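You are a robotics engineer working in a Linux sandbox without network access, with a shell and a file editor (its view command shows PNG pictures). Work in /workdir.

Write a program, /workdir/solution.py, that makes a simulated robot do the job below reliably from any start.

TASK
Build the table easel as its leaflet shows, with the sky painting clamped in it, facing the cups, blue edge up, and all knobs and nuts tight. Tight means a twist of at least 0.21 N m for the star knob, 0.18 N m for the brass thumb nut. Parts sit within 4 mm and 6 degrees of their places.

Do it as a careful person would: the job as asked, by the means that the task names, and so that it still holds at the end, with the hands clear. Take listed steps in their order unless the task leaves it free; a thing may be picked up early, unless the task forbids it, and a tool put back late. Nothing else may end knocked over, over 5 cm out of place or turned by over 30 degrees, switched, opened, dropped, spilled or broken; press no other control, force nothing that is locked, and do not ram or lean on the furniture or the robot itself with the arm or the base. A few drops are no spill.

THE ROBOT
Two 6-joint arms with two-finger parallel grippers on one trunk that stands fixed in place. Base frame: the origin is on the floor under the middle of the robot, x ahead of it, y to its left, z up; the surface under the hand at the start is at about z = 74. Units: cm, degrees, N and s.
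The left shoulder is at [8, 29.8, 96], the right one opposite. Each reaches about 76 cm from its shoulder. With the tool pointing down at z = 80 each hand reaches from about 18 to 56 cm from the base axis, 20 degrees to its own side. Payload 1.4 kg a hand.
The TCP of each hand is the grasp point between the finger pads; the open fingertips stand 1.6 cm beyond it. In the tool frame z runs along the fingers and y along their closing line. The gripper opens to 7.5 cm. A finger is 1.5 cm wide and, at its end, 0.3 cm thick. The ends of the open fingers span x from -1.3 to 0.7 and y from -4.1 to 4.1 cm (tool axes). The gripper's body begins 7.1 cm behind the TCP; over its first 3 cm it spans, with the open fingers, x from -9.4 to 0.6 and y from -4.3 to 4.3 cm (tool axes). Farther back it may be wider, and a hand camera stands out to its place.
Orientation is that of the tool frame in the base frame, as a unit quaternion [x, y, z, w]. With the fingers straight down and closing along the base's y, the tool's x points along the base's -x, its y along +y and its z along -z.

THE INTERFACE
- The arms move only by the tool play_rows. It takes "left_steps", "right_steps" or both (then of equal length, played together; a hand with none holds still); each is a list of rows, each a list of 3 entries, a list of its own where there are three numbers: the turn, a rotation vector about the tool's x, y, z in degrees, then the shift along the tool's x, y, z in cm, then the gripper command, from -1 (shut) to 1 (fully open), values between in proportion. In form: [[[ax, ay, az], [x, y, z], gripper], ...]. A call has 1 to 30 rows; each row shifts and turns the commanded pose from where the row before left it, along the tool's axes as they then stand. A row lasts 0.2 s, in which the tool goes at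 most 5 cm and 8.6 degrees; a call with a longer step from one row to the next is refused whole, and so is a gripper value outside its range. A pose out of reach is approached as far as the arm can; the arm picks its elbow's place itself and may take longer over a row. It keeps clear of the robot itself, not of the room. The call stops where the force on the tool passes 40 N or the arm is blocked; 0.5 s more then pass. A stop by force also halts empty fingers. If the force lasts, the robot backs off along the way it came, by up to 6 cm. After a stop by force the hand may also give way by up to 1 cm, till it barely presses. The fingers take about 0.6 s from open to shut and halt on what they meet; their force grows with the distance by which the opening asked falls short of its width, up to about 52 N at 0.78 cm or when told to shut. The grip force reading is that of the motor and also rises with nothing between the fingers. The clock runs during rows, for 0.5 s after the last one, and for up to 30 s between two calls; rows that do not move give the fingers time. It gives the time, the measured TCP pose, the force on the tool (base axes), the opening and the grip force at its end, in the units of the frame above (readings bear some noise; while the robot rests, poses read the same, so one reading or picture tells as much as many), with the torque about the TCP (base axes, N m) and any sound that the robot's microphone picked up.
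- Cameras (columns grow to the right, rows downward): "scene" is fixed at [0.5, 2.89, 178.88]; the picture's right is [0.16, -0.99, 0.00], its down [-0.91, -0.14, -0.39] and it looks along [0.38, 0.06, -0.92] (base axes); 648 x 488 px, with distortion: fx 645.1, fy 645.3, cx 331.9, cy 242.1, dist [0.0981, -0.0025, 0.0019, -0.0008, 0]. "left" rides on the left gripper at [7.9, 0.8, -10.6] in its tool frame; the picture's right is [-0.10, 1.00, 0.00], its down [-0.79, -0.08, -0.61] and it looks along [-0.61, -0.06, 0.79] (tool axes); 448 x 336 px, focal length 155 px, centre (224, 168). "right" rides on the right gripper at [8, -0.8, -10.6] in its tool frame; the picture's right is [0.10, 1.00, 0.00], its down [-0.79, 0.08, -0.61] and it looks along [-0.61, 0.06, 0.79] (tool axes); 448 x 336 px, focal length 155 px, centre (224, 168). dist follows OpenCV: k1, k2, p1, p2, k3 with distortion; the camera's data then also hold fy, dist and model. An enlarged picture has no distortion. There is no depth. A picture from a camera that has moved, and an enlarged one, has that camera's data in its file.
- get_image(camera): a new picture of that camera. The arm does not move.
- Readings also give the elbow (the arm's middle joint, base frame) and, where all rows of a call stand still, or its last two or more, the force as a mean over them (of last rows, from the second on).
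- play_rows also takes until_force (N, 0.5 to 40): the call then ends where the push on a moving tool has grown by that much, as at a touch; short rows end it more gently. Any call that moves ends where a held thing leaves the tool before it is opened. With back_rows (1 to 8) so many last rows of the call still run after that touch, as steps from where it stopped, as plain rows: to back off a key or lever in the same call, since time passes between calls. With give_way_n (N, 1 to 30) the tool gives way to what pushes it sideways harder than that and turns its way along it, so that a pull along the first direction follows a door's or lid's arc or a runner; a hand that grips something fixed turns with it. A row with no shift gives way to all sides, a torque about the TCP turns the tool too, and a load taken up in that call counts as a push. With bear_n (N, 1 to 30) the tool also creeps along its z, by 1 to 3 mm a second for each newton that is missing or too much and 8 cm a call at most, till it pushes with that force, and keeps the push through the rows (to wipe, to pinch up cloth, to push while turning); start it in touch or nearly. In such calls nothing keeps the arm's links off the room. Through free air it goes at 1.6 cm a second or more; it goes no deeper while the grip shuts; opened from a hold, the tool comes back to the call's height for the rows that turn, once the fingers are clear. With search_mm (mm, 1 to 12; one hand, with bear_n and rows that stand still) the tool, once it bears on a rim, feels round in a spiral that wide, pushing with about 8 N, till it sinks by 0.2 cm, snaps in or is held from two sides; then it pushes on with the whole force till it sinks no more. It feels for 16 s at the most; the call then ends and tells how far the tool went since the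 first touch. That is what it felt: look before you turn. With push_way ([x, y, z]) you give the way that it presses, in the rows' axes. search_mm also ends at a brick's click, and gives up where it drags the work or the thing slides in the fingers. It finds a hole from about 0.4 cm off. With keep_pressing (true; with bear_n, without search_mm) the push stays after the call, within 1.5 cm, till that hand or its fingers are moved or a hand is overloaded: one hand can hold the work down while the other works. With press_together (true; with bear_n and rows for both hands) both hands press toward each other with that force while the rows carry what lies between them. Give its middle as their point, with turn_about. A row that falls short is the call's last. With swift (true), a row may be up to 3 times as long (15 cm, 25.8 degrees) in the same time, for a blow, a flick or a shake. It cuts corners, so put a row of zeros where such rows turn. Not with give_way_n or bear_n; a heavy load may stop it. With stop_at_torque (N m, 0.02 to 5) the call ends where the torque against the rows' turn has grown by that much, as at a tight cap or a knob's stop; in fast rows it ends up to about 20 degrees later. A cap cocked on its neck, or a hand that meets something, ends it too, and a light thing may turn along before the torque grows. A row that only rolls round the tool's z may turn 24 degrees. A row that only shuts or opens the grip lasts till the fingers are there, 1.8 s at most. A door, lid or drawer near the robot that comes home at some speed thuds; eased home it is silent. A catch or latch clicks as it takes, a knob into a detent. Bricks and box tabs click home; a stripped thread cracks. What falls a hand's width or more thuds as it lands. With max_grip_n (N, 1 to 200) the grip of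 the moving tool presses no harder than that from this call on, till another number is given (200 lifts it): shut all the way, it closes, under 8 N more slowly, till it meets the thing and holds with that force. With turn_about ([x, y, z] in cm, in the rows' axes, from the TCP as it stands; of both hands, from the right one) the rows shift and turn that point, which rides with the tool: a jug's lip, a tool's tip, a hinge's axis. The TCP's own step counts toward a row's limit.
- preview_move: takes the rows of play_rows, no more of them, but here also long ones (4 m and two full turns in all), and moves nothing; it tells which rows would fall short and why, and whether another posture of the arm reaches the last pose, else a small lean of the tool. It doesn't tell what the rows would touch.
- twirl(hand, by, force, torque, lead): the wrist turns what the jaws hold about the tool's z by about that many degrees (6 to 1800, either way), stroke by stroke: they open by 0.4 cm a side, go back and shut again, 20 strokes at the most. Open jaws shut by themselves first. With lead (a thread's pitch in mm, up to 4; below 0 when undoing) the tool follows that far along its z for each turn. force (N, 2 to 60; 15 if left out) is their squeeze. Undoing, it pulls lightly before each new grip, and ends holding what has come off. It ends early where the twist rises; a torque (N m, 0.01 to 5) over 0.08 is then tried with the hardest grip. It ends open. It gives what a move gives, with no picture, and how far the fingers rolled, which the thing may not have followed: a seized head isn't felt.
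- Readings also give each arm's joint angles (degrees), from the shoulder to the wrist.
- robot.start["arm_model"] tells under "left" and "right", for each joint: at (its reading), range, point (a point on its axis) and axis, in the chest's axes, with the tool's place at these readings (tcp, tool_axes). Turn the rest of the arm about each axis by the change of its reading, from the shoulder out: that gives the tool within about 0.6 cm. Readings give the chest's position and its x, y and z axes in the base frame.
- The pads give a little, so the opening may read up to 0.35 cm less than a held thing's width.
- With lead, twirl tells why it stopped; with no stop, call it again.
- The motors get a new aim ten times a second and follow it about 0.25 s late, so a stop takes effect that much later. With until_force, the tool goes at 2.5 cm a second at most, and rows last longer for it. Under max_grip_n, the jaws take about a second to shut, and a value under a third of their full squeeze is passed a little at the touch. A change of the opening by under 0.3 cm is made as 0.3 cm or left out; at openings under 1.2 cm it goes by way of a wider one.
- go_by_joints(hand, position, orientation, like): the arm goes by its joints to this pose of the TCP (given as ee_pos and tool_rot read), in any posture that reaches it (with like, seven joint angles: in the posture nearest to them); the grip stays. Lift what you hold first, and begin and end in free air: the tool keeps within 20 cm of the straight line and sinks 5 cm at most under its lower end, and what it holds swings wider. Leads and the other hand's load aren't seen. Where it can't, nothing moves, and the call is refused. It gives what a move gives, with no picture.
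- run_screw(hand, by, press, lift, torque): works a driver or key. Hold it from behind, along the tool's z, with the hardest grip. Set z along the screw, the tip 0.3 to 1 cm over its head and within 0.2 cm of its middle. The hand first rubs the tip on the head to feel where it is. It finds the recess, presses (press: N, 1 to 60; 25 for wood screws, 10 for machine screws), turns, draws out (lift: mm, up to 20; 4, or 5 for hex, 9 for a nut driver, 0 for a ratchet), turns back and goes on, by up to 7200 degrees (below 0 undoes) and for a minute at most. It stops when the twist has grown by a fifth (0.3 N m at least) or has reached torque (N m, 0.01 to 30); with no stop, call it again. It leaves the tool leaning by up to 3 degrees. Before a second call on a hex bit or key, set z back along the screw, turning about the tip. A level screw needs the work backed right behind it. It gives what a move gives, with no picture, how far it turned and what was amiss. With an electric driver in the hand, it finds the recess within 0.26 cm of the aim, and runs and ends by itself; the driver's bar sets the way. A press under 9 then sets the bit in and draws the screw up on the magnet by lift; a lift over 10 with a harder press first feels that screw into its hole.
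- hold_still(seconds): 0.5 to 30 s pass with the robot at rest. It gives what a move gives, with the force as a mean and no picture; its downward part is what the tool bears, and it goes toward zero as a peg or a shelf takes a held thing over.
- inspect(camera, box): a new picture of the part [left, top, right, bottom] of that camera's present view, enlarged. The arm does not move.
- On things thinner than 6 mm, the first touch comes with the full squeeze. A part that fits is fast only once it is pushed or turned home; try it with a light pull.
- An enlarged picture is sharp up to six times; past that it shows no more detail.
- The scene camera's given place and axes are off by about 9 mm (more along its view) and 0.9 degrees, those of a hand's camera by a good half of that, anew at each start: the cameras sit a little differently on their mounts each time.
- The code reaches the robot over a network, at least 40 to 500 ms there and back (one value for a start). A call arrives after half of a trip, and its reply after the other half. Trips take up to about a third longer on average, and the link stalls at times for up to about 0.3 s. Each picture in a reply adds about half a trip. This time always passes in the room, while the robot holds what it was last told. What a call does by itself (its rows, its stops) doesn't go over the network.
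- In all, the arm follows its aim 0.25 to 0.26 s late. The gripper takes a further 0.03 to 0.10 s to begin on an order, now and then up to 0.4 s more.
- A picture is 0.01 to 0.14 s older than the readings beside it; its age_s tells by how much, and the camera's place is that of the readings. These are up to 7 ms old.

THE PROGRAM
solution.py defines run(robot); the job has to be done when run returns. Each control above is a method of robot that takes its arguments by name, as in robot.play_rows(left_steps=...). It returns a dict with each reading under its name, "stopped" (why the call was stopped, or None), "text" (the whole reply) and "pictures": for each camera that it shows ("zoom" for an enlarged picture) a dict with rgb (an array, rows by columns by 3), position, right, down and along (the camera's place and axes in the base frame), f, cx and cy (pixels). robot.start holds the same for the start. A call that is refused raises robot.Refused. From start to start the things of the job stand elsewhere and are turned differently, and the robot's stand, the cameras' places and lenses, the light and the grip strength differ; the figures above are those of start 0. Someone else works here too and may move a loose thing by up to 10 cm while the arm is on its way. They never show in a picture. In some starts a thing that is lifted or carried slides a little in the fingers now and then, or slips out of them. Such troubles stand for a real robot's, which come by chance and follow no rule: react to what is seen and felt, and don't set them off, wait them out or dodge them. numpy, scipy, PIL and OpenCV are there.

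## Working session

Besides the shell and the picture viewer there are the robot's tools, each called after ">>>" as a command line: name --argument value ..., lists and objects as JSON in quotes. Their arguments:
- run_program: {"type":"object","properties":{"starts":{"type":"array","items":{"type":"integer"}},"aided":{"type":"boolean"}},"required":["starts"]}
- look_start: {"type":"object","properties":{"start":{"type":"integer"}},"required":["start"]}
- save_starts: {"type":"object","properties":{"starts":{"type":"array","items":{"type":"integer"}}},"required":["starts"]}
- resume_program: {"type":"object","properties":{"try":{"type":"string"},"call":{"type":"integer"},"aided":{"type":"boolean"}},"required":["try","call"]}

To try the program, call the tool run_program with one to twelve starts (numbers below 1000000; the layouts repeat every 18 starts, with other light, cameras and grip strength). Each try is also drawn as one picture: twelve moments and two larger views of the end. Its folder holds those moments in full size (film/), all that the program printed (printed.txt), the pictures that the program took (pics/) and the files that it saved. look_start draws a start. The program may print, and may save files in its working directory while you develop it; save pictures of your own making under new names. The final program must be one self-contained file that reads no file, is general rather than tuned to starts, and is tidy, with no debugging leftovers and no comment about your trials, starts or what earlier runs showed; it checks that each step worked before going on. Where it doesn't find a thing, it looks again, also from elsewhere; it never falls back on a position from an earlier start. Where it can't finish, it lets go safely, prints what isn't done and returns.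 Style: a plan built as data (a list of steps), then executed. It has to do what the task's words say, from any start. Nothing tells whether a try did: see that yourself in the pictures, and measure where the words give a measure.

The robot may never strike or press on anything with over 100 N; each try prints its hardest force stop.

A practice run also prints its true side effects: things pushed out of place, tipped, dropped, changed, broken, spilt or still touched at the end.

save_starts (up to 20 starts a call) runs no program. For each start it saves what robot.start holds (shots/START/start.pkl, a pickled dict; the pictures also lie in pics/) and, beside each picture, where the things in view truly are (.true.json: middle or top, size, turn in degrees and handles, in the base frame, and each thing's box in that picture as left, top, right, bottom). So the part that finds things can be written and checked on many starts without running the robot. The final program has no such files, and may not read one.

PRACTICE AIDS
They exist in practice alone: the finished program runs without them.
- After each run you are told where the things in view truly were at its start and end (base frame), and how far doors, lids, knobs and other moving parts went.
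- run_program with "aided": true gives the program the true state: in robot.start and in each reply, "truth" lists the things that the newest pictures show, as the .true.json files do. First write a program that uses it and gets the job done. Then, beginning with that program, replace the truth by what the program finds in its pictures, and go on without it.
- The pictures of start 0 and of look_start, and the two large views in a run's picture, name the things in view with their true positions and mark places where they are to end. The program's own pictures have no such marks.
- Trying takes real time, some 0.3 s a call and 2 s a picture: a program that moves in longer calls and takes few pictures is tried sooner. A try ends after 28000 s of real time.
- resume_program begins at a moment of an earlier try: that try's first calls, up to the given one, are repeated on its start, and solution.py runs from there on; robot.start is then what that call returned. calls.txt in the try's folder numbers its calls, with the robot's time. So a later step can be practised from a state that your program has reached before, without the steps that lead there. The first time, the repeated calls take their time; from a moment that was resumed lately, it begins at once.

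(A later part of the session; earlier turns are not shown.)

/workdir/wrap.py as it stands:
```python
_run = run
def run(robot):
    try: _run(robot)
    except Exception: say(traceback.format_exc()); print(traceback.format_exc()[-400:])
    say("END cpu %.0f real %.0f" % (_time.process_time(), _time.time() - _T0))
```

```bash
cd /workdir && ls && cat bench1.py && wc -l src/*.py && cat mk.sh
```

```text
__pycache__
all21.sh
allfake.sh
bak
bench1.py
dbg.py
dev.py
dimfit.py
dims.py
e1.py
e2.py
e3.py
e4.py
e5.py
e6.py
e7.py
e8.py
ed1.py
ed2.py
ent.py
exp1.py
exp2.py
exp3.py
exp4.py
exp5.py
exp6.py
exp7.py
exp8.py
exp_collect.py
exp_fing.py
exp_plat.py
exp_shape.py
exp_zoom.py
fake.py
lg.sh
mk.sh
mont.py
pics
replay.py
runs
shots
solution.py
src
start0
sub.py
surv.py
t1.py
t10.py
t11.py
t12.py
t13.py
t14.py
t15.py
t16.py
t17.py
t18.py
t19.py
t2.py
t20.py
t21.py
t22.py
t23.py
t24.py
t25.py
t26.py
t27.py
t28.py
t29.py
t3.py
t4.py
t5.py
t6.py
t7.py
t8.py
t9.py
tmp
top.py
tr.py
wrap.py
PLAN = [("survey",), ("mount", "foot beam"), ("mount", "right upright"), ("mount", "left upright"), ("mount", "left cup"), ("mount", "right cup"), ("stand_clear",)]
HANDLING["cup"] = HANDLING["cup"]._replace(squeeze=30)
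_feed = Builder.feed
def feed(self, arm, goal, start, end, rows, wiggle=(0, 0, 0)):
    if arm.load.kind != "upright" or rows != 26: return _feed(self, arm, goal, start, end, rows, wiggle)
    for a, b in ((start, 3.7), (3.7, 3.35)):
        _feed(self, arm, goal, a, b, 8)
        r = fmt(inv(goal(0)) @ arm.load.T)
        self.jolt(0.3); self.doubt.widen(arm.load, play((0, 0.5, 0), 0.02))
        mouth = box_corners(*both(3.0, goal(3.6)[:3, 3]))
        self.look(arm, mouth, self.base, afar=mouth)
        say("step", b, "read", r, "seen", fmt(inv(goal(0)) @ arm.load.T), self.reply[arm.side + "_wrist_force"])
    _feed(self, arm, goal, 3.35, end, 12)
Builder.feed = feed
   156 src/a_geom.py
   142 src/b_shape.py
    85 src/c_parts.py
   225 src/d_view.py
   156 src/e_arm.py
    76 src/f_plan.py
   181 src/g_find.py
   243 src/h_shop.py
   130 src/i_scout.py
   151 src/j_grasp.py
   226 src/k_carry.py
   385 src/l_build.py
    51 src/z_run.py
  2207 total
#!/bin/bash
cd /workdir; { cat src/[a-y]_*.py dbg.py src/z_run.py; echo; echo "$1"; cat wrap.py; } > solution.py; python -m py_compile solution.py
```

>>> run_program --starts '[54,60,66,62]' --aided true

```text
start 54: the program ran to its end; ended at 209 s after 108 calls; force stops 0; side effects: none; picture: runs/035_start54/film.png
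truly, at the start (base frame, cm): easel base middle [33.2, 14.8, 77.5], turned -94.0 degrees; foot beam middle [17.6, 14.1, 75.8], turned -91.0 degrees; easel upright middle [28.0, 32.2, 74.9], turned -88.0 degrees; ledge peg middle [22.4, 20.0, 76.4], turned 104.0 degrees; dipper cup middle [17.8, -2.4, 75.7], turned -95.0 degrees; easel upright middle [28.3, 37.6, 74.9], turned -85.0 degrees; ledge peg middle [22.4, 24.3, 76.4], turned -16.0 degrees; dipper cup middle [59.1, -2.0, 75.7], turned 117.0 degrees; canvas ledge middle [29.2, 48.8, 76.0], turned -168.0 degrees; sky painting middle [44.1, -16.2, 81.3], turned -86.0 degrees; top clamp middle [32.9, -9.6, 75.1], turned -87.0 degrees; head rail middle [23.8, -7.6, 74.6], turned 86.0 degrees; star knob middle [27.3, -26.1, 74.7], turned 91.0 degrees; brass thumb nut middle [46.2, 35.2, 74.7], turned 81.0 degrees; star knob middle [33.3, -25.3, 74.7], turned 0.0 degrees; brass thumb nut middle [49.8, 8.3, 74.7], turned -87.0 degrees
truly, at the end (base frame, cm): easel base middle [33.2, 14.8, 77.5], turned -94.0 degrees; foot beam middle [17.1, 16.9, 75.8], turned -91.0 degrees; easel upright middle [28.0, 32.2, 74.9], turned -88.0 degrees; ledge peg middle [22.4, 20.0, 76.4], turned 104.0 degrees; dipper cup middle [17.8, -2.4, 75.7], turned -95.0 degrees; easel upright middle [28.3, 37.6, 74.9], turned -85.0 degrees; ledge peg middle [22.4, 24.3, 76.4], turned -16.0 degrees; dipper cup middle [59.1, -2.0, 75.7], turned 117.0 degrees; canvas ledge middle [29.2, 48.8, 76.0], turned -168.0 degrees; sky painting middle [44.1, -16.2, 81.3], turned -86.0 degrees; top clamp middle [32.9, -9.6, 75.1], turned -87.0 degrees; head rail middle [23.8, -7.6, 74.6], turned 86.0 degrees; brass thumb nut middle [46.2, 35.2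, 74.7], turned 81.0 degrees; brass thumb nut middle [49.8, 8.3, 74.7], turned -87.0 degrees; peg block middle [46.5, 23.5, 74.9], turned -90.0 degrees; long stretcher bar middle [17.5, -64.0, 75.7], turned 90.0 degrees
Not done: ('mount', 'foot beam') the beam is not where it was

start 60: the program ran to its end; ended at 675 s after 413 calls; force stops 0; side effects: none; picture: runs/035_start60/film.png
truly, at the start (base frame, cm): easel base middle [39.9, 11.4, 77.5], turned -89.0 degrees; foot beam middle [22.5, 9.7, 75.8], turned -88.0 degrees; easel upright middle [37.3, 28.6, 74.9], turned -91.0 degrees; ledge peg middle [25.4, 24.9, 76.4], turned -160.0 degrees; dipper cup middle [29.6, -8.6, 75.7], turned 128.0 degrees; easel upright middle [36.6, 34.1, 74.9], turned -91.0 degrees; ledge peg middle [62.1, 13.6, 76.4], turned -77.0 degrees; dipper cup middle [39.2, -26.2, 75.7], turned 37.0 degrees; canvas ledge middle [42.9, 40.7, 76.0], turned -176.0 degrees; sky painting middle [46.4, -17.2, 81.3], turned -87.0 degrees; top clamp middle [59.1, -4.1, 75.1], turned -88.0 degrees; head rail middle [23.2, -12.5, 74.6], turned -95.0 degrees; star knob middle [51.5, 3.2, 74.7], turned 88.0 degrees; brass thumb nut middle [57.4, 14.1, 74.7], turned -124.0 degrees; star knob middle [28.6, 1.7, 74.7], turned -105.0 degrees; brass thumb nut middle [36.6, -16.6, 74.7], turned 77.0 degrees
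truly, at the end (base frame, cm): easel base middle [39.9, 11.4, 77.5], turned -89.0 degrees; foot beam middle [43.7, 11.4, 77.8], turned -89.0 degrees; easel upright middle [43.6, 16.4, 89.1], turned -89.0 degrees; ledge peg middle [25.4, 24.9, 76.4], turned -160.0 degrees; dipper cup middle [35.8, 18.3, 76.7], turned 161.0 degrees; easel upright middle [43.8, 6.4, 89.1], turned -89.0 degrees; ledge peg middle [62.1, 13.6, 76.4], turned -77.0 degrees; dipper cup middle [36.1, 4.3, 76.7], turned 23.0 degrees; canvas ledge middle [34.1, 42.6, 76.0], turned -176.0 degrees; sky painting middle [46.4, -17.2, 81.3], turned -87.0 degrees; top clamp middle [59.1, -4.1, 75.1], turned -88.0 degrees; star knob middle [51.5, 3.2, 74.7], turned 88.0 degrees; brass thumb nut middle [57.4, 14.1, 74.7], turned -124.0 degrees; star knob middle [28.6, 1.7, 74.7], turned -105.0 degrees; brass thumb nut middle [36.6, -16.6, 74.7], turned 77.0 degrees; long stretcher bar middle [22.5, -69.0, 75.7], turned 90.0 degrees
done

start 66: the program ran to its end; ended at 854 s after 282 calls; force stops 0; side effects: none; picture: runs/035_start66/film.png
truly, at the start (base frame, cm): easel base middle [40.6, 16.6, 77.5], turned -91.0 degrees; foot beam middle [22.0, 17.4, 75.8], turned -90.0 degrees; easel upright middle [41.8, 34.0, 74.9], turned -88.0 degrees; ledge peg middle [60.2, -1.2, 76.4], turned 69.0 degrees; dipper cup middle [25.9, -18.6, 75.7], turned 143.0 degrees; easel upright middle [35.6, 38.2, 74.9], turned -90.0 degrees; ledge peg middle [58.4, 4.7, 76.4], turned -95.0 degrees; dipper cup middle [36.3, -25.4, 75.7], turned 110.0 degrees; canvas ledge middle [35.6, 43.6, 76.0], turned 0.0 degrees; sky painting middle [49.1, -12.6, 81.3], turned -92.0 degrees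; top clamp middle [39.5, -11.3, 75.1], turned 82.0 degrees; head rail middle [24.4, -5.4, 74.6], turned -92.0 degrees; star knob middle [31.4, -3.9, 74.7], turned 71.0 degrees; brass thumb nut middle [55.0, 15.6, 74.7], turned 171.0 degrees; star knob middle [29.3, 17.0, 74.7], turned 69.0 degrees; brass thumb nut middle [52.1, 2.7, 74.7], turned 126.0 degrees
truly, at the end (base frame, cm): easel base middle [40.6, 16.6, 77.5], turned -91.0 degrees; foot beam middle [22.0, 17.4, 75.8], turned -90.0 degrees; easel upright middle [41.8, 34.0, 74.9], turned -88.0 degrees; ledge peg middle [60.2, -1.2, 76.4], turned 69.0 degrees; dipper cup middle [25.9, -18.6, 75.7], turned 143.0 degrees; easel upright middle [35.6, 38.2, 74.9], turned -90.0 degrees; ledge peg middle [58.4, 4.7, 76.4], turned -95.0 degrees; dipper cup middle [36.3, -25.4, 75.7], turned 110.0 degrees; canvas ledge middle [35.6, 43.6, 76.0], turned 0.0 degrees; sky painting middle [49.1, -12.6, 81.3], turned -92.0 degrees; top clamp middle [39.5, -11.3, 75.1], turned 82.0 degrees; head rail middle [24.4, -5.4, 74.6], turned -92.0 degrees; star knob middle [31.4, -3.9, 74.7], turned 71.0 degrees; brass thumb nut middle [55.0, 15.6, 74.7], turned 171.0 degrees; star knob middle [29.3, 17.0, 74.7], turned 69.0 degrees; brass thumb nut middle [52.1, 2.7, 74.7], turned 126.0 degrees
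Not done: ('survey',) not found: peg, peg

start 62: the program ran to its end; ended at 601 s after 310 calls; force stops 0; side effects: none; picture: runs/035_start62/film.png
truly, at the start (base frame, cm): easel base middle [42.3, 16.6, 77.5], turned -85.0 degrees; foot beam middle [27.9, 18.0, 75.8], turned -96.0 degrees; easel upright middle [46.7, 32.9, 74.9], turned -92.0 degrees; ledge peg middle [61.1, 26.6, 76.4], turned 99.0 degrees; dipper cup middle [31.9, -22.8, 75.7], turned -101.0 degrees; easel upright middle [40.6, 38.2, 74.9], turned -90.0 degrees; ledge peg middle [51.7, 49.9, 76.4], turned -171.0 degrees; dipper cup middle [35.7, -14.7, 75.7], turned -110.0 degrees; canvas ledge middle [36.8, 44.9, 76.0], turned -6.0 degrees; sky painting middle [54.8, -14.8, 81.3], turned -70.0 degrees; top clamp middle [44.5, -10.5, 75.1], turned -90.0 degrees; head rail middle [27.3, -8.0, 74.6], turned -100.0 degrees; star knob middle [35.2, -2.0, 74.7], turned 19.0 degrees; brass thumb nut middle [59.9, 13.7, 74.7], turned -42.0 degrees; star knob middle [65.2, 1.5, 74.7], turned 113.0 degrees; brass thumb nut middle [56.4, 1.8, 74.7], turned 8.0 degrees
truly, at the end (base frame, cm): easel base middle [42.3, 16.6, 77.5], turned -85.0 degrees; foot beam middle [46.1, 16.8, 77.8], turned -86.0 degrees; easel upright middle [45.7, 21.8, 89.1], turned -86.0 degrees; ledge peg middle [61.1, 26.6, 76.4], turned 99.0 degrees; dipper cup middle [39.0, 9.3, 76.7], turned -38.0 degrees; easel upright middle [46.5, 11.9, 89.1], turned -86.0 degrees; ledge peg middle [51.7, 49.9, 76.4], turned -171.0 degrees; dipper cup middle [37.8, 23.2, 76.7], turned -59.0 degrees; canvas ledge middle [36.8, 44.9, 76.0], turned -6.0 degrees; sky painting middle [54.8, -14.8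, 81.3], turned -70.0 degrees; top clamp middle [44.5, -10.5, 75.1], turned -90.0 degrees; head rail middle [27.3, -8.0, 74.6], turned -100.0 degrees; star knob middle [35.2, -2.0, 74.7], turned 19.0 degrees; brass thumb nut middle [59.9, 13.7, 74.7], turned -42.0 degrees; star knob middle [65.2, 1.5, 74.7], turned 113.0 degrees; brass thumb nut middle [56.4, 1.8, 74.7], turned 8.0 degrees
done
```

```bash
cd /workdir; cat lg.sh; for s in 54 66; do echo == $s; cut -c1-220 runs/035_start$s/log.txt | head -70; done
```

```text
#!/bin/bash
# lg.sh [run] [pattern to drop] : the log of a run, without plays and studies
d=$(ls -d /workdir/runs/${1:-*}* | tail -1); grep -vE "  (${2:-play|study})" $d/log.txt | cut -c1-${W:-200}
== 54
   0 #0 STEP 0 survey  cpu 0 real 0
   5 #1   play l 20  [  5.98  60.88 107.87] F [0.5, 3.0, 3.0] M [-0.02, 0.0, 0.07] gap 7.51 
  10 #2   play r 25  [  6.02 -60.72 107.77] F [-1.2, 2.5, -3.3] M [-0.06, 0.0, 0.06] gap 7.51 
  10 #8   study 1 
  10 #8 find base 1.12 [34.4 14.8 74. ] [ -0.   -0.  -93.4]
  10 #8 find beam 0.79 [10.8 23.6 74. ] [0.  0.  0.1]
  10 #8 find ledge 1.01 [30.  48.4 74. ] [  -0.    -0.  -167.9]
  10 #8 find clamp 0.97 [34.  -9.6 74. ] [  0.    0.  -86.2]
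  10 #8 find upright 1.14 [16.26 36.03 74.9 ] [-71.9  65.1 -65.1]
  10 #8 find upright 1.05 [17.01 31.55 74.9 ] [-70.3  67.7 -67.7]
  10 #8 find rail 1.14 [25.2 -7.6 74. ] [ 0.   0.  86.5]
  10 #8 find painting 1.1 [ 45.2 -16.   74.8] [  0.    0.  -85.2]
  10 #8   study 2 base 0.86/1179 ledge 0.79/647 clamp 0.87/681 upright 0.95/394 upright 0.81/529 rail 0.78/342 painting 0.91/959
  26 #9   play l 15  [31.07 44.71 96.2 ] F [-0.1, -0.2, 1.8] M [-0.01, -0.01, -0.04] gap 7.51 
  26 #10   study 3 base 0.81/274 ledge 0.81/217 clamp 0.69/45 upright 0.88/179 upright 0.88/173 rail 0.00/0 painting 0.84/37
  26 #10 find beam 0.9 [18.8 15.2 74. ] [ 0.   0.  89.2]
  30 #11   play l 12  [31.87 30.5  94.53] F [2.9, 0.8, 1.0] M [0.04, 0.02, 0.03] gap 7.51 
  30 #12   study 4 base 0.92/178 clamp 0.85/34 upright 0.96/206 upright 0.82/179 rail 0.00/7
  30 #12 find beam 0.97 [19.6 14.8 74. ] [ 0.   0.  89.7]
  30 #12   study 5 base 0.94/177 clamp 0.85/33 upright 0.97/206 upright 0.83/181 beam 0.95/113
  34 #13   play l 11  [40.89 22.02 96.13] F [1.1, -0.4, 2.2] M [0.0, 0.07, -0.05] gap 7.51 
  34 #14   study 6 base 0.96/158 clamp 0.95/132 upright 0.80/44 upright 0.67/58 painting 0.83/124
  36 #15   play l 8  [37.66  2.99 95.18] F [-4.4, 3.2, -2.7] M [-0.02, 0.03, 0.02] gap 7.51 
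  36 #16   study 7 base 0.99/112 clamp 0.96/134 rail 0.84/116 painting 0.89/73
  42 #17   play l 26  [  6.04  59.54 107.17] F [0.7, 1.1, 1.0] M [-0.01, 0.0, 0.03] gap 7.51 
  46 #18   play r 15  [ 30.92 -44.94  96.23] F [-3.6, 2.0, -1.6] M [0.02, -0.09, -0.08] gap 7.51 
  46 #19   study 8 base 0.93/98 clamp 0.91/123 rail 0.89/90 painting 0.95/88
  49 #20   play r 13  [ 31.6  -31.25  94.05] F [2.2, -0.7, 1.6] M [-0.03, 0.04, -0.01] gap 7.51 
  49 #21   study 9 base 0.94/35 clamp 0.85/87 painting 0.79/53
  52 #22   play r 11  [ 41.32 -21.96  97.38] F [-4.8, -1.2, -1.4] M [0.0, -0.02, 0.07] gap 7.51 
  52 #23   study 10 base 0.96/144 clamp 0.97/163 upright 0.00/0 painting 0.89/153
  56 #24   play r 13  [29.92 -1.07 95.51] F [-0.7, 0.2, 0.7] M [-0.03, -0.03, 0.02] gap 7.51 
  56 #25   study 11 base 0.98/182 clamp 0.87/119 rail 0.98/94 painting 0.87/30 beam 0.96/68
  60 #26   play r 16  [37.54  0.22 97.08] F [-3.9, -3.5, -2.1] M [0.04, -0.01, -0.09] gap 7.51 
  60 #27   study 12 base 0.97/232 ledge 0.95/169 clamp 0.86/70 upright 0.93/136 upright 0.72/140 painting 0.89/183 beam 0.98/169
  67 #28   play r 29  [  6.2  -62.66 108.48] F [0.7, -3.9, 2.3] M [0.01, 0.04, -0.03] gap 7.51 
  67 #28   study 13 robot 0.99/188 robot 1.00/196
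  67 #28   study 14 robot 0.99/245 robot 1.00/245
  67 #28   study 15 base 0.86/1179 ledge 0.79/646 clamp 0.87/683 upright 0.97/379 upright 0.83/499 rail 0.78/343 painting 0.91/959 beam 1.00/274
  67 #28   study 16 base 0.80/274 ledge 0.80/219 clamp 0.70/44 upright 0.88/178 upright 0.88/178 painting 0.81/37 beam 0.64/128
  67 #28   study 17 base 0.99/165 clamp 0.88/32 upright 0.96/206 upright 0.81/180 beam 0.96/122
  67 #28   study 18 base 0.96/158 clamp 0.95/132 upright 0.80/44 upright 0.67/58 painting 0.84/124
  67 #28   study 19 base 0.99/112 clamp 0.96/135 rail 0.82/116 painting 0.90/68
  67 #28   study 20 base 0.95/98 clamp 0.91/123 rail 0.89/89 painting 0.93/86
  67 #28   study 21 base 0.96/24 clamp 0.85/88 rail 0.65/23 painting 0.91/46
  67 #28   study 22 base 0.95/144 clamp 0.96/163 upright 0.00/0 painting 0.89/153
  67 #28   study 23 base 0.99/182 clamp 0.82/118 rail 0.97/94 painting 0.79/33 beam 0.97/68
  67 #28   study 24 base 0.97/231 ledge 0.96/163 clamp 0.86/70 upright 0.94/134 upright 0.72/137 painting 0.89/183 beam 0.98/170
  67 #28   study 25 base 0.86/1179 ledge 0.79/647 clamp 0.87/682 upright 0.97/385 upright 0.84/505 rail 0.78/342 painting 0.91/960 beam 1.00/318 robot 0.45/810
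  67 #28   study 26 base 0.80/274 ledge 0.80/220 clamp 0.72/43 upright 0.88/174 upright 0.87/178 painting 0.81/37 beam 0.64/128 robot 0.74/57
  67 #28   study 27 base 0.97/166 clamp 0.82/33 upright 0.95/206 upright 0.83/174 beam 0.95/106 robot 0.84/136
  67 #28   study 28 base 0.97/157 clamp 0.95/132 upright 0.82/44 upright 0.67/58 rail 0.44/16 painting 0.83/125
  67 #28   study 29 base 0.98/112 clamp 0.97/134 rail 0.78/116 painting 0.90/68 robot 0.25/122
  67 #28   study 30 base 0.95/98 clamp 0.91/122 rail 0.83/89 painting 0.93/86 robot 0.22/143
  67 #28   study 31 base 0.96/25 clamp 0.89/87 rail 0.78/23 painting 0.98/45 robot 0.19/123
  67 #28   study 32 base 0.95/144 clamp 0.97/163 painting 0.89/153
  67 #28   study 33 base 0.98/181 clamp 0.83/120 rail 0.98/94 painting 0.87/31 beam 0.95/66 robot 0.16/180
  67 #28   study 34 base 0.97/231 ledge 0.97/162 clamp 0.86/71 upright 0.95/134 upright 0.72/137 painting 0.89/183 beam 0.98/148 robot 0.67/52
  67 #28 find base 1.14 [33.3  14.19 74.  ] [ -0.  -0. -95.]
  67 #28 find beam 1.06 [17.61 13.79 74.  ] [ 0.   0.  87.4]
  67 #28 find ledge 1.03 [30.06 48.24 74.  ] [  -0.    -0.  -169.4]
  67 #28 find clamp 1.04 [ 32.42 -10.22  74.  ] [  0.    0.  -87.9]
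  67 #28 find upright 1.16 [15.83 36.17 74.9 ] [-71.1  66.4 -66.4]
  67 #28 find upright 1.15 [15.45 31.48 74.9 ] [-69.7  68.7 -68.7]
  67 #28 find rail 1.09 [23.36 -8.03 74.  ] [ 0.   0.  84.9]
  67 #28 find painting 1.15 [ 43.56 -17.18  74.8 ] [  0.    0.  -86.7]
  67 #28 find cup 0.91 [17.49 -2.69 74.  ] [0. 0. 0.]
  67 #28 find cup 0.87 [58.83 -3.16 74.  ] [0. 0. 0.]
  67 #28 find knob 0.9 [ 32.53 -25.95  74.  ] [0. 0. 0.]
  67 #28 find knob 0.83 [ 26.57 -26.67  74.  ] [ 0.  0. -0.]
== 66
   0 #0 STEP 0 survey  cpu 0 real 0
   5 #1   play l 20  [  6.04  60.57 107.76] F [0.6, -1.6, -2.6] M [0.06, -0.01, 0.06] gap 7.5 
  10 #2   play r 23  [  6.34 -60.35 107.94] F [-0.1, -0.6, 0.5] M [0.07, -0.03, -0.02] gap 7.5 
  10 #8   study 1 
  10 #8 find base 1.2 [39.2 12.8 74. ] [ -0.   -0.  -91.4]
  10 #8 find beam 1.05 [20.8 13.6 74. ] [ 0.   0.  90.5]
  10 #8 find ledge 1.2 [34. 40. 74.] [0.  0.  0.4]
  10 #8 find clamp 1.16 [ 38.4 -15.2  74. ] [ 0.   0.  82.6]
  10 #8 find upright 1.21 [21.  34.4 74.9] [-69.3  69.3 -69.3]
  10 #8 find upright 1.17 [27.4  29.68 74.9 ] [-70.   68.1 -68.1]
  10 #8 find rail 1.18 [22.8 -9.2 74. ] [ 0.   0.  88.4]
  10 #8 find painting 1.12 [ 48.  -16.   74.8] [ -0.  -0. -92.]
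  10 #8   study 2 base 0.94/1127 beam 0.99/601 ledge 0.97/592 clamp 0.97/619 upright 0.96/462 upright 0.79/834 rail 0.42/463 painting 0.85/694
  27 #9   play l 15  [30.81 44.84 96.1 ] F [-0.4, -1.1, 0.4] M [-0.04, -0.03, 0.02] gap 7.5 
  27 #10   study 3 base 0.89/224 beam 1.00/195 ledge 0.83/186 clamp 0.67/54 upright 0.71/137 upright 0.82/73 painting 0.78/55
  32 #11   play l 13  [34.31 31.36 95.46] F [4.8, 1.1, 1.3] M [0.02, 0.03, -0.01] gap 7.5 
  32 #12   study 4 base 0.98/202 beam 0.97/116 ledge 0.90/188 clamp 0.75/32 upright 0.96/191 upright 0.87/163
  36 #13   play l 11  [42.53 23.52 97.03] F [-4.8, 2.4, -0.8] M [-0.02, -0.01, -0.05] gap 7.5 
  36 #14   study 5 base 0.97/260 ledge 0.84/104 clamp 0.91/140 upright 0.87/84 upright 0.94/117 painting 0.92/133
  40 #15   play l 13  [31.84  4.13 94.87] F [0.0, 0.5, 0.7] M [-0.02, -0.04, -0.06] gap 7.5 
  40 #16   study 6 base 0.72/162 beam 0.93/161 clamp 0.97/178 rail 0.08/96 painting 0.86/179
  45 #17   play l 16  [38.6   2.92 96.22] F [1.0, -0.4, 1.2] M [-0.04, 0.03, 0.02] gap 7.5 
  45 #18   study 7 base 0.97/174 clamp 0.95/115 rail 0.43/113 painting 0.93/89
  52 #19   play l 27  [  6.51  62.05 107.95] F [-0.6, 0.7, 0.8] M [0.01, 0.05, -0.01] gap 7.5 
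  56 #20   play r 15  [ 30.67 -45.06  95.92] F [0.9, 0.3, 2.0] M [0.03, 0.03, -0.05] gap 7.5 
  56 #21   study 8 base 0.75/76 clamp 0.76/115 rail 0.96/77 painting 0.66/98
  60 #22   play r 13  [ 32.94 -28.35  94.06] F [3.3, -0.4, 1.1] M [0.0, 0.05, -0.02] gap 7.5 
  60 #23   study 9 base 0.93/41 clamp 0.77/93 painting 0.76/42
  64 #24   play r 11  [ 42.3  -19.01  96.31] F [-3.4, -0.9, -1.5] M [0.0, 0.01, 0.05] gap 7.5 
  64 #25   study 10 base 0.86/238 clamp 0.78/168 upright 0.69/26 upright 0.87/78 painting 0.89/136
  68 #26   play r 13  [31.38 -1.78 95.04] F [2.2, 1.6, 0.6] M [-0.04, -0.03, 0.01] gap 7.5 
  68 #27   study 11 base 0.79/254 beam 0.89/82 clamp 0.91/111 rail 0.47/96 painting 0.67/15
  72 #28   play r 16  [38.41 -0.19 96.29] F [-4.4, -4.0, -1.9] M [0.06, -0.02, -0.04] gap 7.5 
  72 #29   study 12 base 0.90/198 beam 0.95/201 ledge 0.63/78 clamp 0.99/118 upright 0.92/85 upright 0.80/70 rail 0.55/31 painting 0.96/217
  80 #30   play r 28  [  7.36 -61.42 108.14] F [0.7, -2.2, 1.2] M [0.01, -0.02, -0.02] gap 7.5 
  80 #30   study 13 robot 1.00/260 robot 0.98/260
  80 #30   study 14 robot 0.96/245 robot 0.99/250
  80 #30   study 15 base 0.94/1123 beam 0.98/600 ledge 0.98/592 clamp 0.97/619 upright 0.95/462 upright 0.79/833 rail 0.46/461 painting 0.85/694
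  80 #30   study 16 base 0.89/222 beam 1.00/195 ledge 0.83/185 clamp 0.70/54 upright 0.70/138 upright 0.82/87 rail 0.00/0 painting 0.78/55
  80 #30   study 17 base 0.98/201 beam 0.97/118 ledge 0.89/188 clamp 0.77/35 upright 0.96/190 upright 0.88/164 painting 0.78/9
  80 #30   study 18 base 0.97/260 ledge 0.84/103 clamp 0.91/140 upright 0.88/84 upright 0.95/117 painting 0.92/133
  80 #30   study 19 base 0.72/166 beam 0.91/169 clamp 0.97/181 rail 0.22/96 painting 0.87/180
  80 #30   study 20 base 0.97/174 clamp 0.94/115 rail 0.48/113 painting 0.93/89
  80 #30   study 21 base 0.74/76 clamp 0.83/116 rail 0.99/76 painting 0.67/107
  80 #30   study 22 base 0.88/60 clamp 0.81/94 painting 0.86/51
  80 #30   study 23 base 0.87/238 ledge 0.67/9 clamp 0.76/170 upright 0.81/26 upright 0.87/78 painting 0.91/138
  80 #30   study 24 base 0.80/255 beam 0.93/80 clamp 0.95/111 rail 0.49/95 painting 0.70/20
  80 #30   study 25 base 0.89/199 beam 0.96/201 ledge 0.66/80 clamp 0.98/118 upright 0.92/87 upright 0.81/75 rail 0.59/32 painting 0.98/217
  80 #30   study 26 base 0.94/1123 beam 0.98/600 ledge 0.98/592 clamp 0.97/620 upright 0.96/462 upright 0.79/834 rail 0.45/461 painting 0.85/692 robot 1.00/479
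  80 #30   study 27 base 0.89/221 beam 1.00/195 ledge 0.83/185 clamp 0.66/53 upright 0.71/139 upright 0.84/87 painting 0.81/53 robot 0.96/76
  80 #30   study 28 base 0.98/201 beam 0.97/117 ledge 0.87/188 clamp 0.75/36 upright 0.96/189 upright 0.87/164 painting 0.78/9 robot 1.00/140
  80 #30   study 29 base 0.97/260 ledge 0.83/103 clamp 0.88/144 upright 0.88/84 upright 0.95/117 painting 0.92/133
  80 #30   study 30 base 0.72/167 beam 0.92/169 clamp 0.98/179 rail 0.12/97 painting 0.81/180 robot 0.98/176
  80 #30   study 31 base 0.98/174 clamp 0.96/114 rail 0.38/114 painting 0.91/89 robot 1.00/53
  80 #30   study 32 base 0.97/74 clamp 0.91/119 rail 0.24/76 painting 0.82/107 robot 0.94/133
  80 #30   study 33 base 0.89/62 clamp 0.79/94 rail 0.11/9 painting 0.86/51 robot 0.99/137
  80 #30   study 34 base 0.90/239 ledge 0.62/8 clamp 0.76/169 upright 0.69/26 upright 0.90/77 painting 0.90/138
  80 #30   study 35 base 0.83/257 beam 0.90/81 clamp 0.90/112 rail 0.24/96 painting 0.72/18 robot 0.98/182
  80 #30   study 36 base 0.90/199 beam 0.94/202 ledge 0.66/80 clamp 0.98/118 upright 0.91/87 upright 0.83/75 rail 0.53/32 painting 0.75/217 robot 1.00/53
  80 #30 find base 1.2 [40.36 16.3  74.  ] [ -0.   -0.  -91.6]
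  80 #30 find beam 1.14 [21.75 17.16 74.  ] [ 0.  0. 90.]
  80 #30 find ledge 1.1 [35.43 43.39 74.  ] [0.  0.  0.2]
  80 #30 find clamp 1.08 [ 39.24 -11.69  74.  ] [ 0.   0.  82.2]
  80 #30 find upright 1.15 [22.34 38.02 74.9 ] [-69.2  69.5 -69.5]
  80 #30 find upright 1.03 [28.53 33.43 74.9 ] [-69.9  68.3 -68.3]
  80 #30 find rail 1.19 [24.05 -5.64 74.  ] [ 0.   0.  88.2]
  80 #30 find painting 1.06 [ 48.78 -12.94  74.8 ] [ -0.   -0.  -92.3]
  80 #30 find cup 0.95 [ 25.6  -18.93  74.  ] [0. 0. 0.]
  80 #30 find cup 0.87 [ 36.01 -25.75  74.  ] [0. 0. 0.]
  80 #30 find knob 0.98 [29.07 16.78 74.  ] [0. 0. 0.]
```

```bash
cd /workdir && grep -vE "  (play|study)" runs/035_start54/log.txt | cut -c1-220 | tail -n +12 | tail -50; echo; grep -vE "  (play|study)" runs/035_start66/log.txt | cut -c1-200 | tail -n +20 | head -60
```

```text
  67 #28 find base 1.14 [33.3  14.19 74.  ] [ -0.  -0. -95.]
  67 #28 find beam 1.06 [17.61 13.79 74.  ] [ 0.   0.  87.4]
  67 #28 find ledge 1.03 [30.06 48.24 74.  ] [  -0.    -0.  -169.4]
  67 #28 find clamp 1.04 [ 32.42 -10.22  74.  ] [  0.    0.  -87.9]
  67 #28 find upright 1.16 [15.83 36.17 74.9 ] [-71.1  66.4 -66.4]
  67 #28 find upright 1.15 [15.45 31.48 74.9 ] [-69.7  68.7 -68.7]
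  67 #28 find rail 1.09 [23.36 -8.03 74.  ] [ 0.   0.  84.9]
  67 #28 find painting 1.15 [ 43.56 -17.18  74.8 ] [  0.    0.  -86.7]
  67 #28 find cup 0.91 [17.49 -2.69 74.  ] [0. 0. 0.]
  67 #28 find cup 0.87 [58.83 -3.16 74.  ] [0. 0. 0.]
  67 #28 find knob 0.9 [ 32.53 -25.95  74.  ] [0. 0. 0.]
  67 #28 find knob 0.83 [ 26.57 -26.67  74.  ] [ 0.  0. -0.]
  67 #28 find nut 0.98 [49.74  7.3  74.  ] [0. 0. 0.]
  67 #28 find nut 0.86 [46.84 34.28 74.  ] [0. 0. 0.]
  67 #28 find peg 1.02 [22.6  19.51 74.  ] [0. 0. 0.]
  67 #28 find peg 0.94 [22.67 23.86 74.  ] [ 0.  0. -0.]
  67 #28 STEP 1 mount foot beam cpu 45 real 112
  67 #28 choose beam 11.1 left 4
 108 #37 align [ 0.25  0.11 -0.02] [-0.2  0.5 -0.3]
 117 #42 TROUBLE mount the left hand was stopped
 117 #42 choose beam 11.4 left 4
 125 #52 align [-0.38 -0.58 -0.13] [-0.5  0.9 -0.2]
 128 #55 TROUBLE mount the left hand falls short
 128 #55 touch beam left [17.85 14.38 79.05] [  -0.  -173.3  -15.8] [[-0.0, -0.0, -0.4], [1.9, 2.3, -0.4]]
 139 #64 align [-0.1  -0.01 -0.05] [-0.1  0.  -0. ]
 147 #69 TROUBLE mount the beam is not where it was
 154 #76 again beam 1.09 [17.2 17.2 74. ] [ 0.   0.  87.8] [17.91 16.86 74.  ] [ 0.   0.  86.9]
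 154 #76 touch beam left [18.04 16.93 79.05] [  -0.  -173.3  -15.8] [[-0.0, -0.0, -0.4], [1.9, -2.3, -0.4]]
 170 #84 align [0.01 0.01 0.01] [-0.1  0.2 -0. ]
 177 #88 TROUBLE mount the beam is not where it was
 183 #95 again beam 1.09 [17.2 16.8 74. ] [ 0.   0.  87.7] [19.08 14.61 74.  ] [ 0.   0.  87.9]
 183 #95 touch beam left [18.04 16.53 79.05] [  -0.  -173.3  -15.8] [[-0.0, -0.0, -0.4], [1.9, -2.3, -0.4]]
 199 #103 align [ 0.07 -0.13 -0.08] [-0.3  0.   0.1]
 209 #108 TROUBLE mount the beam is not where it was
 209 #108 END cpu 63 real 216

  80 #30 find knob 0.98 [29.07 16.78 74.  ] [0. 0. 0.]
  80 #30 find knob 0.91 [31.17 -4.2  74.  ] [ 0.  0. -0.]
  80 #30 find nut 0.88 [54.77 15.23 74.  ] [ 0.  0. -0.]
  80 #30 find nut 0.78 [51.77  2.32 74.  ] [ 0.  0. -0.]
  80 #30 find peg 0.37 [16.74 49.18 74.  ] [0. 0. 0.]
  80 #30 find nut 0.8 [51.73  2.37 74.  ] [0. 0. 0.]
  80 #30 find peg 0.34 [16.61 49.36 74.  ] [ 0.  0. -0.]
 162 #58 find base 1.15 [40.32 16.53 74.  ] [ -0.   -0.  -91.5]
 162 #58 find beam 1.12 [21.71 17.35 74.  ] [ 0.   0.  90.1]
 162 #58 find ledge 1.05 [35.36 43.58 74.  ] [0.  0.  0.4]
 162 #58 find clamp 1.1 [ 39.24 -11.44  74.  ] [ 0.   0.  82.3]
 162 #58 find upright 0.98 [22.26 38.14 74.9 ] [-69.3  69.3 -69.3]
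 162 #58 find upright 0.89 [28.47 33.62 74.9 ] [-69.9  68.3 -68.3]
 162 #58 find rail 1.19 [24.03 -5.5  74.  ] [ 0.   0.  88.3]
 162 #58 find painting 1.06 [ 48.76 -12.73  74.8 ] [ -0.   -0.  -92.2]
 162 #58 find cup 0.83 [ 36.02 -25.52  74.  ] [ 0.  0. -0.]
 162 #58 find cup 0.8 [ 25.63 -18.71  74.  ] [0. 0. 0.]
 162 #58 find knob 0.93 [31.15 -4.01 74.  ] [0. 0. 0.]
 162 #58 find knob 0.92 [29.04 16.98 74.  ] [ 0.  0. -0.]
 162 #58 find nut 0.85 [54.73 15.46 74.  ] [ 0.  0. -0.]
 162 #58 find nut 0.78 [51.77  2.53 74.  ] [ 0.  0. -0.]
 162 #58 find peg 0.34 [16.44  5.51 74.  ] [0. 0. 0.]
 162 #58 find nut 0.75 [51.76  2.55 74.  ] [ 0.  0. -0.]
 162 #58 find peg 0.32 [16.08 23.5  74.  ] [0. 0. 0.]
 162 #58 TROUBLE survey not found: peg, peg
 252 #86 find base 1.1 [40.22 16.41 74.  ] [ -0.   -0.  -91.5]
 252 #86 find beam 1.08 [21.61 17.24 74.  ] [ 0.   0.  90.2]
 252 #86 find ledge 1.09 [35.26 43.47 74.  ] [0.  0.  0.2]
 252 #86 find clamp 1.14 [ 39.14 -11.57  74.  ] [ 0.   0.  82.2]
 252 #86 find upright 1.16 [22.18 38.1  74.9 ] [-69.2  69.4 -69.4]
 252 #86 find upright 1.02 [28.38 33.52 74.9 ] [-70.   68.2 -68.2]
 252 #86 find rail 1.12 [23.93 -5.54 74.  ] [ 0.   0.  88.3]
 252 #86 find painting 1.05 [ 48.66 -12.84  74.8 ] [ -0.   -0.  -92.2]
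 252 #86 find cup 0.99 [ 25.56 -18.85  74.  ] [ 0.  0. -0.]
 252 #86 find cup 0.9 [ 35.95 -25.66  74.  ] [0. 0. 0.]
 252 #86 find knob 0.92 [31.05 -4.11 74.  ] [0. 0. 0.]
 252 #86 find knob 0.94 [28.98 16.91 74.  ] [0. 0. 0.]
 252 #86 find nut 0.88 [54.64 15.36 74.  ] [0. 0. 0.]
 252 #86 find nut 0.8 [51.68  2.46 74.  ] [0. 0. 0.]
 252 #86 find peg 0.31 [16.38 38.66 74.  ] [0. 0. 0.]
 252 #86 find nut 0.8 [51.67  2.45 74.  ] [0. 0. 0.]
 252 #86 find peg 0.31 [16.49 49.3  74.  ] [ 0.  0. -0.]
 335 #114 find base 1.21 [40.33 16.59 74.  ] [ -0.   -0.  -91.5]
 335 #114 find beam 1.14 [21.72 17.42 74.  ] [ 0.   0.  90.2]
 335 #114 find ledge 1.15 [35.36 43.65 74.  ] [0.  0.  0.3]
 335 #114 find clamp 1.17 [ 39.27 -11.39  74.  ] [ 0.   0.  82.3]
 335 #114 find upright 1.16 [22.27 38.26 74.9 ] [-69.2  69.4 -69.4]
 335 #114 find upright 1.05 [28.49 33.69 74.9 ] [-70.   68.2 -68.2]
 335 #114 find rail 1.21 [24.06 -5.37 74.  ] [ 0.   0.  88.4]
 335 #114 find painting 1.14 [ 48.78 -12.64  74.8 ] [ -0.   -0.  -92.1]
 335 #114 find cup 0.89 [ 25.65 -18.67  74.  ] [0. 0. 0.]
 335 #114 find cup 0.86 [ 36.05 -25.47  74.  ] [0. 0. 0.]
 335 #114 find knob 0.92 [29.06 17.06 74.  ] [ 0.  0. -0.]
 335 #114 find knob 0.92 [31.17 -3.94 74.  ] [ 0.  0. -0.]
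 335 #114 find nut 0.91 [54.76 15.54 74.  ] [ 0.  0. -0.]
 335 #114 find nut 0.84 [51.79  2.63 74.  ] [0. 0. 0.]
 335 #114 find peg 0.33 [16.47 20.5  74.  ] [0. 0. 0.]
 335 #114 find peg 0.36 [16.44 -5.57 74.  ] [0. 0. 0.]
 335 #114 TROUBLE survey not found: peg, peg
 424 #142 find base 1.18 [40.31 16.39 74.  ] [ -0.   -0.  -91.5]
```

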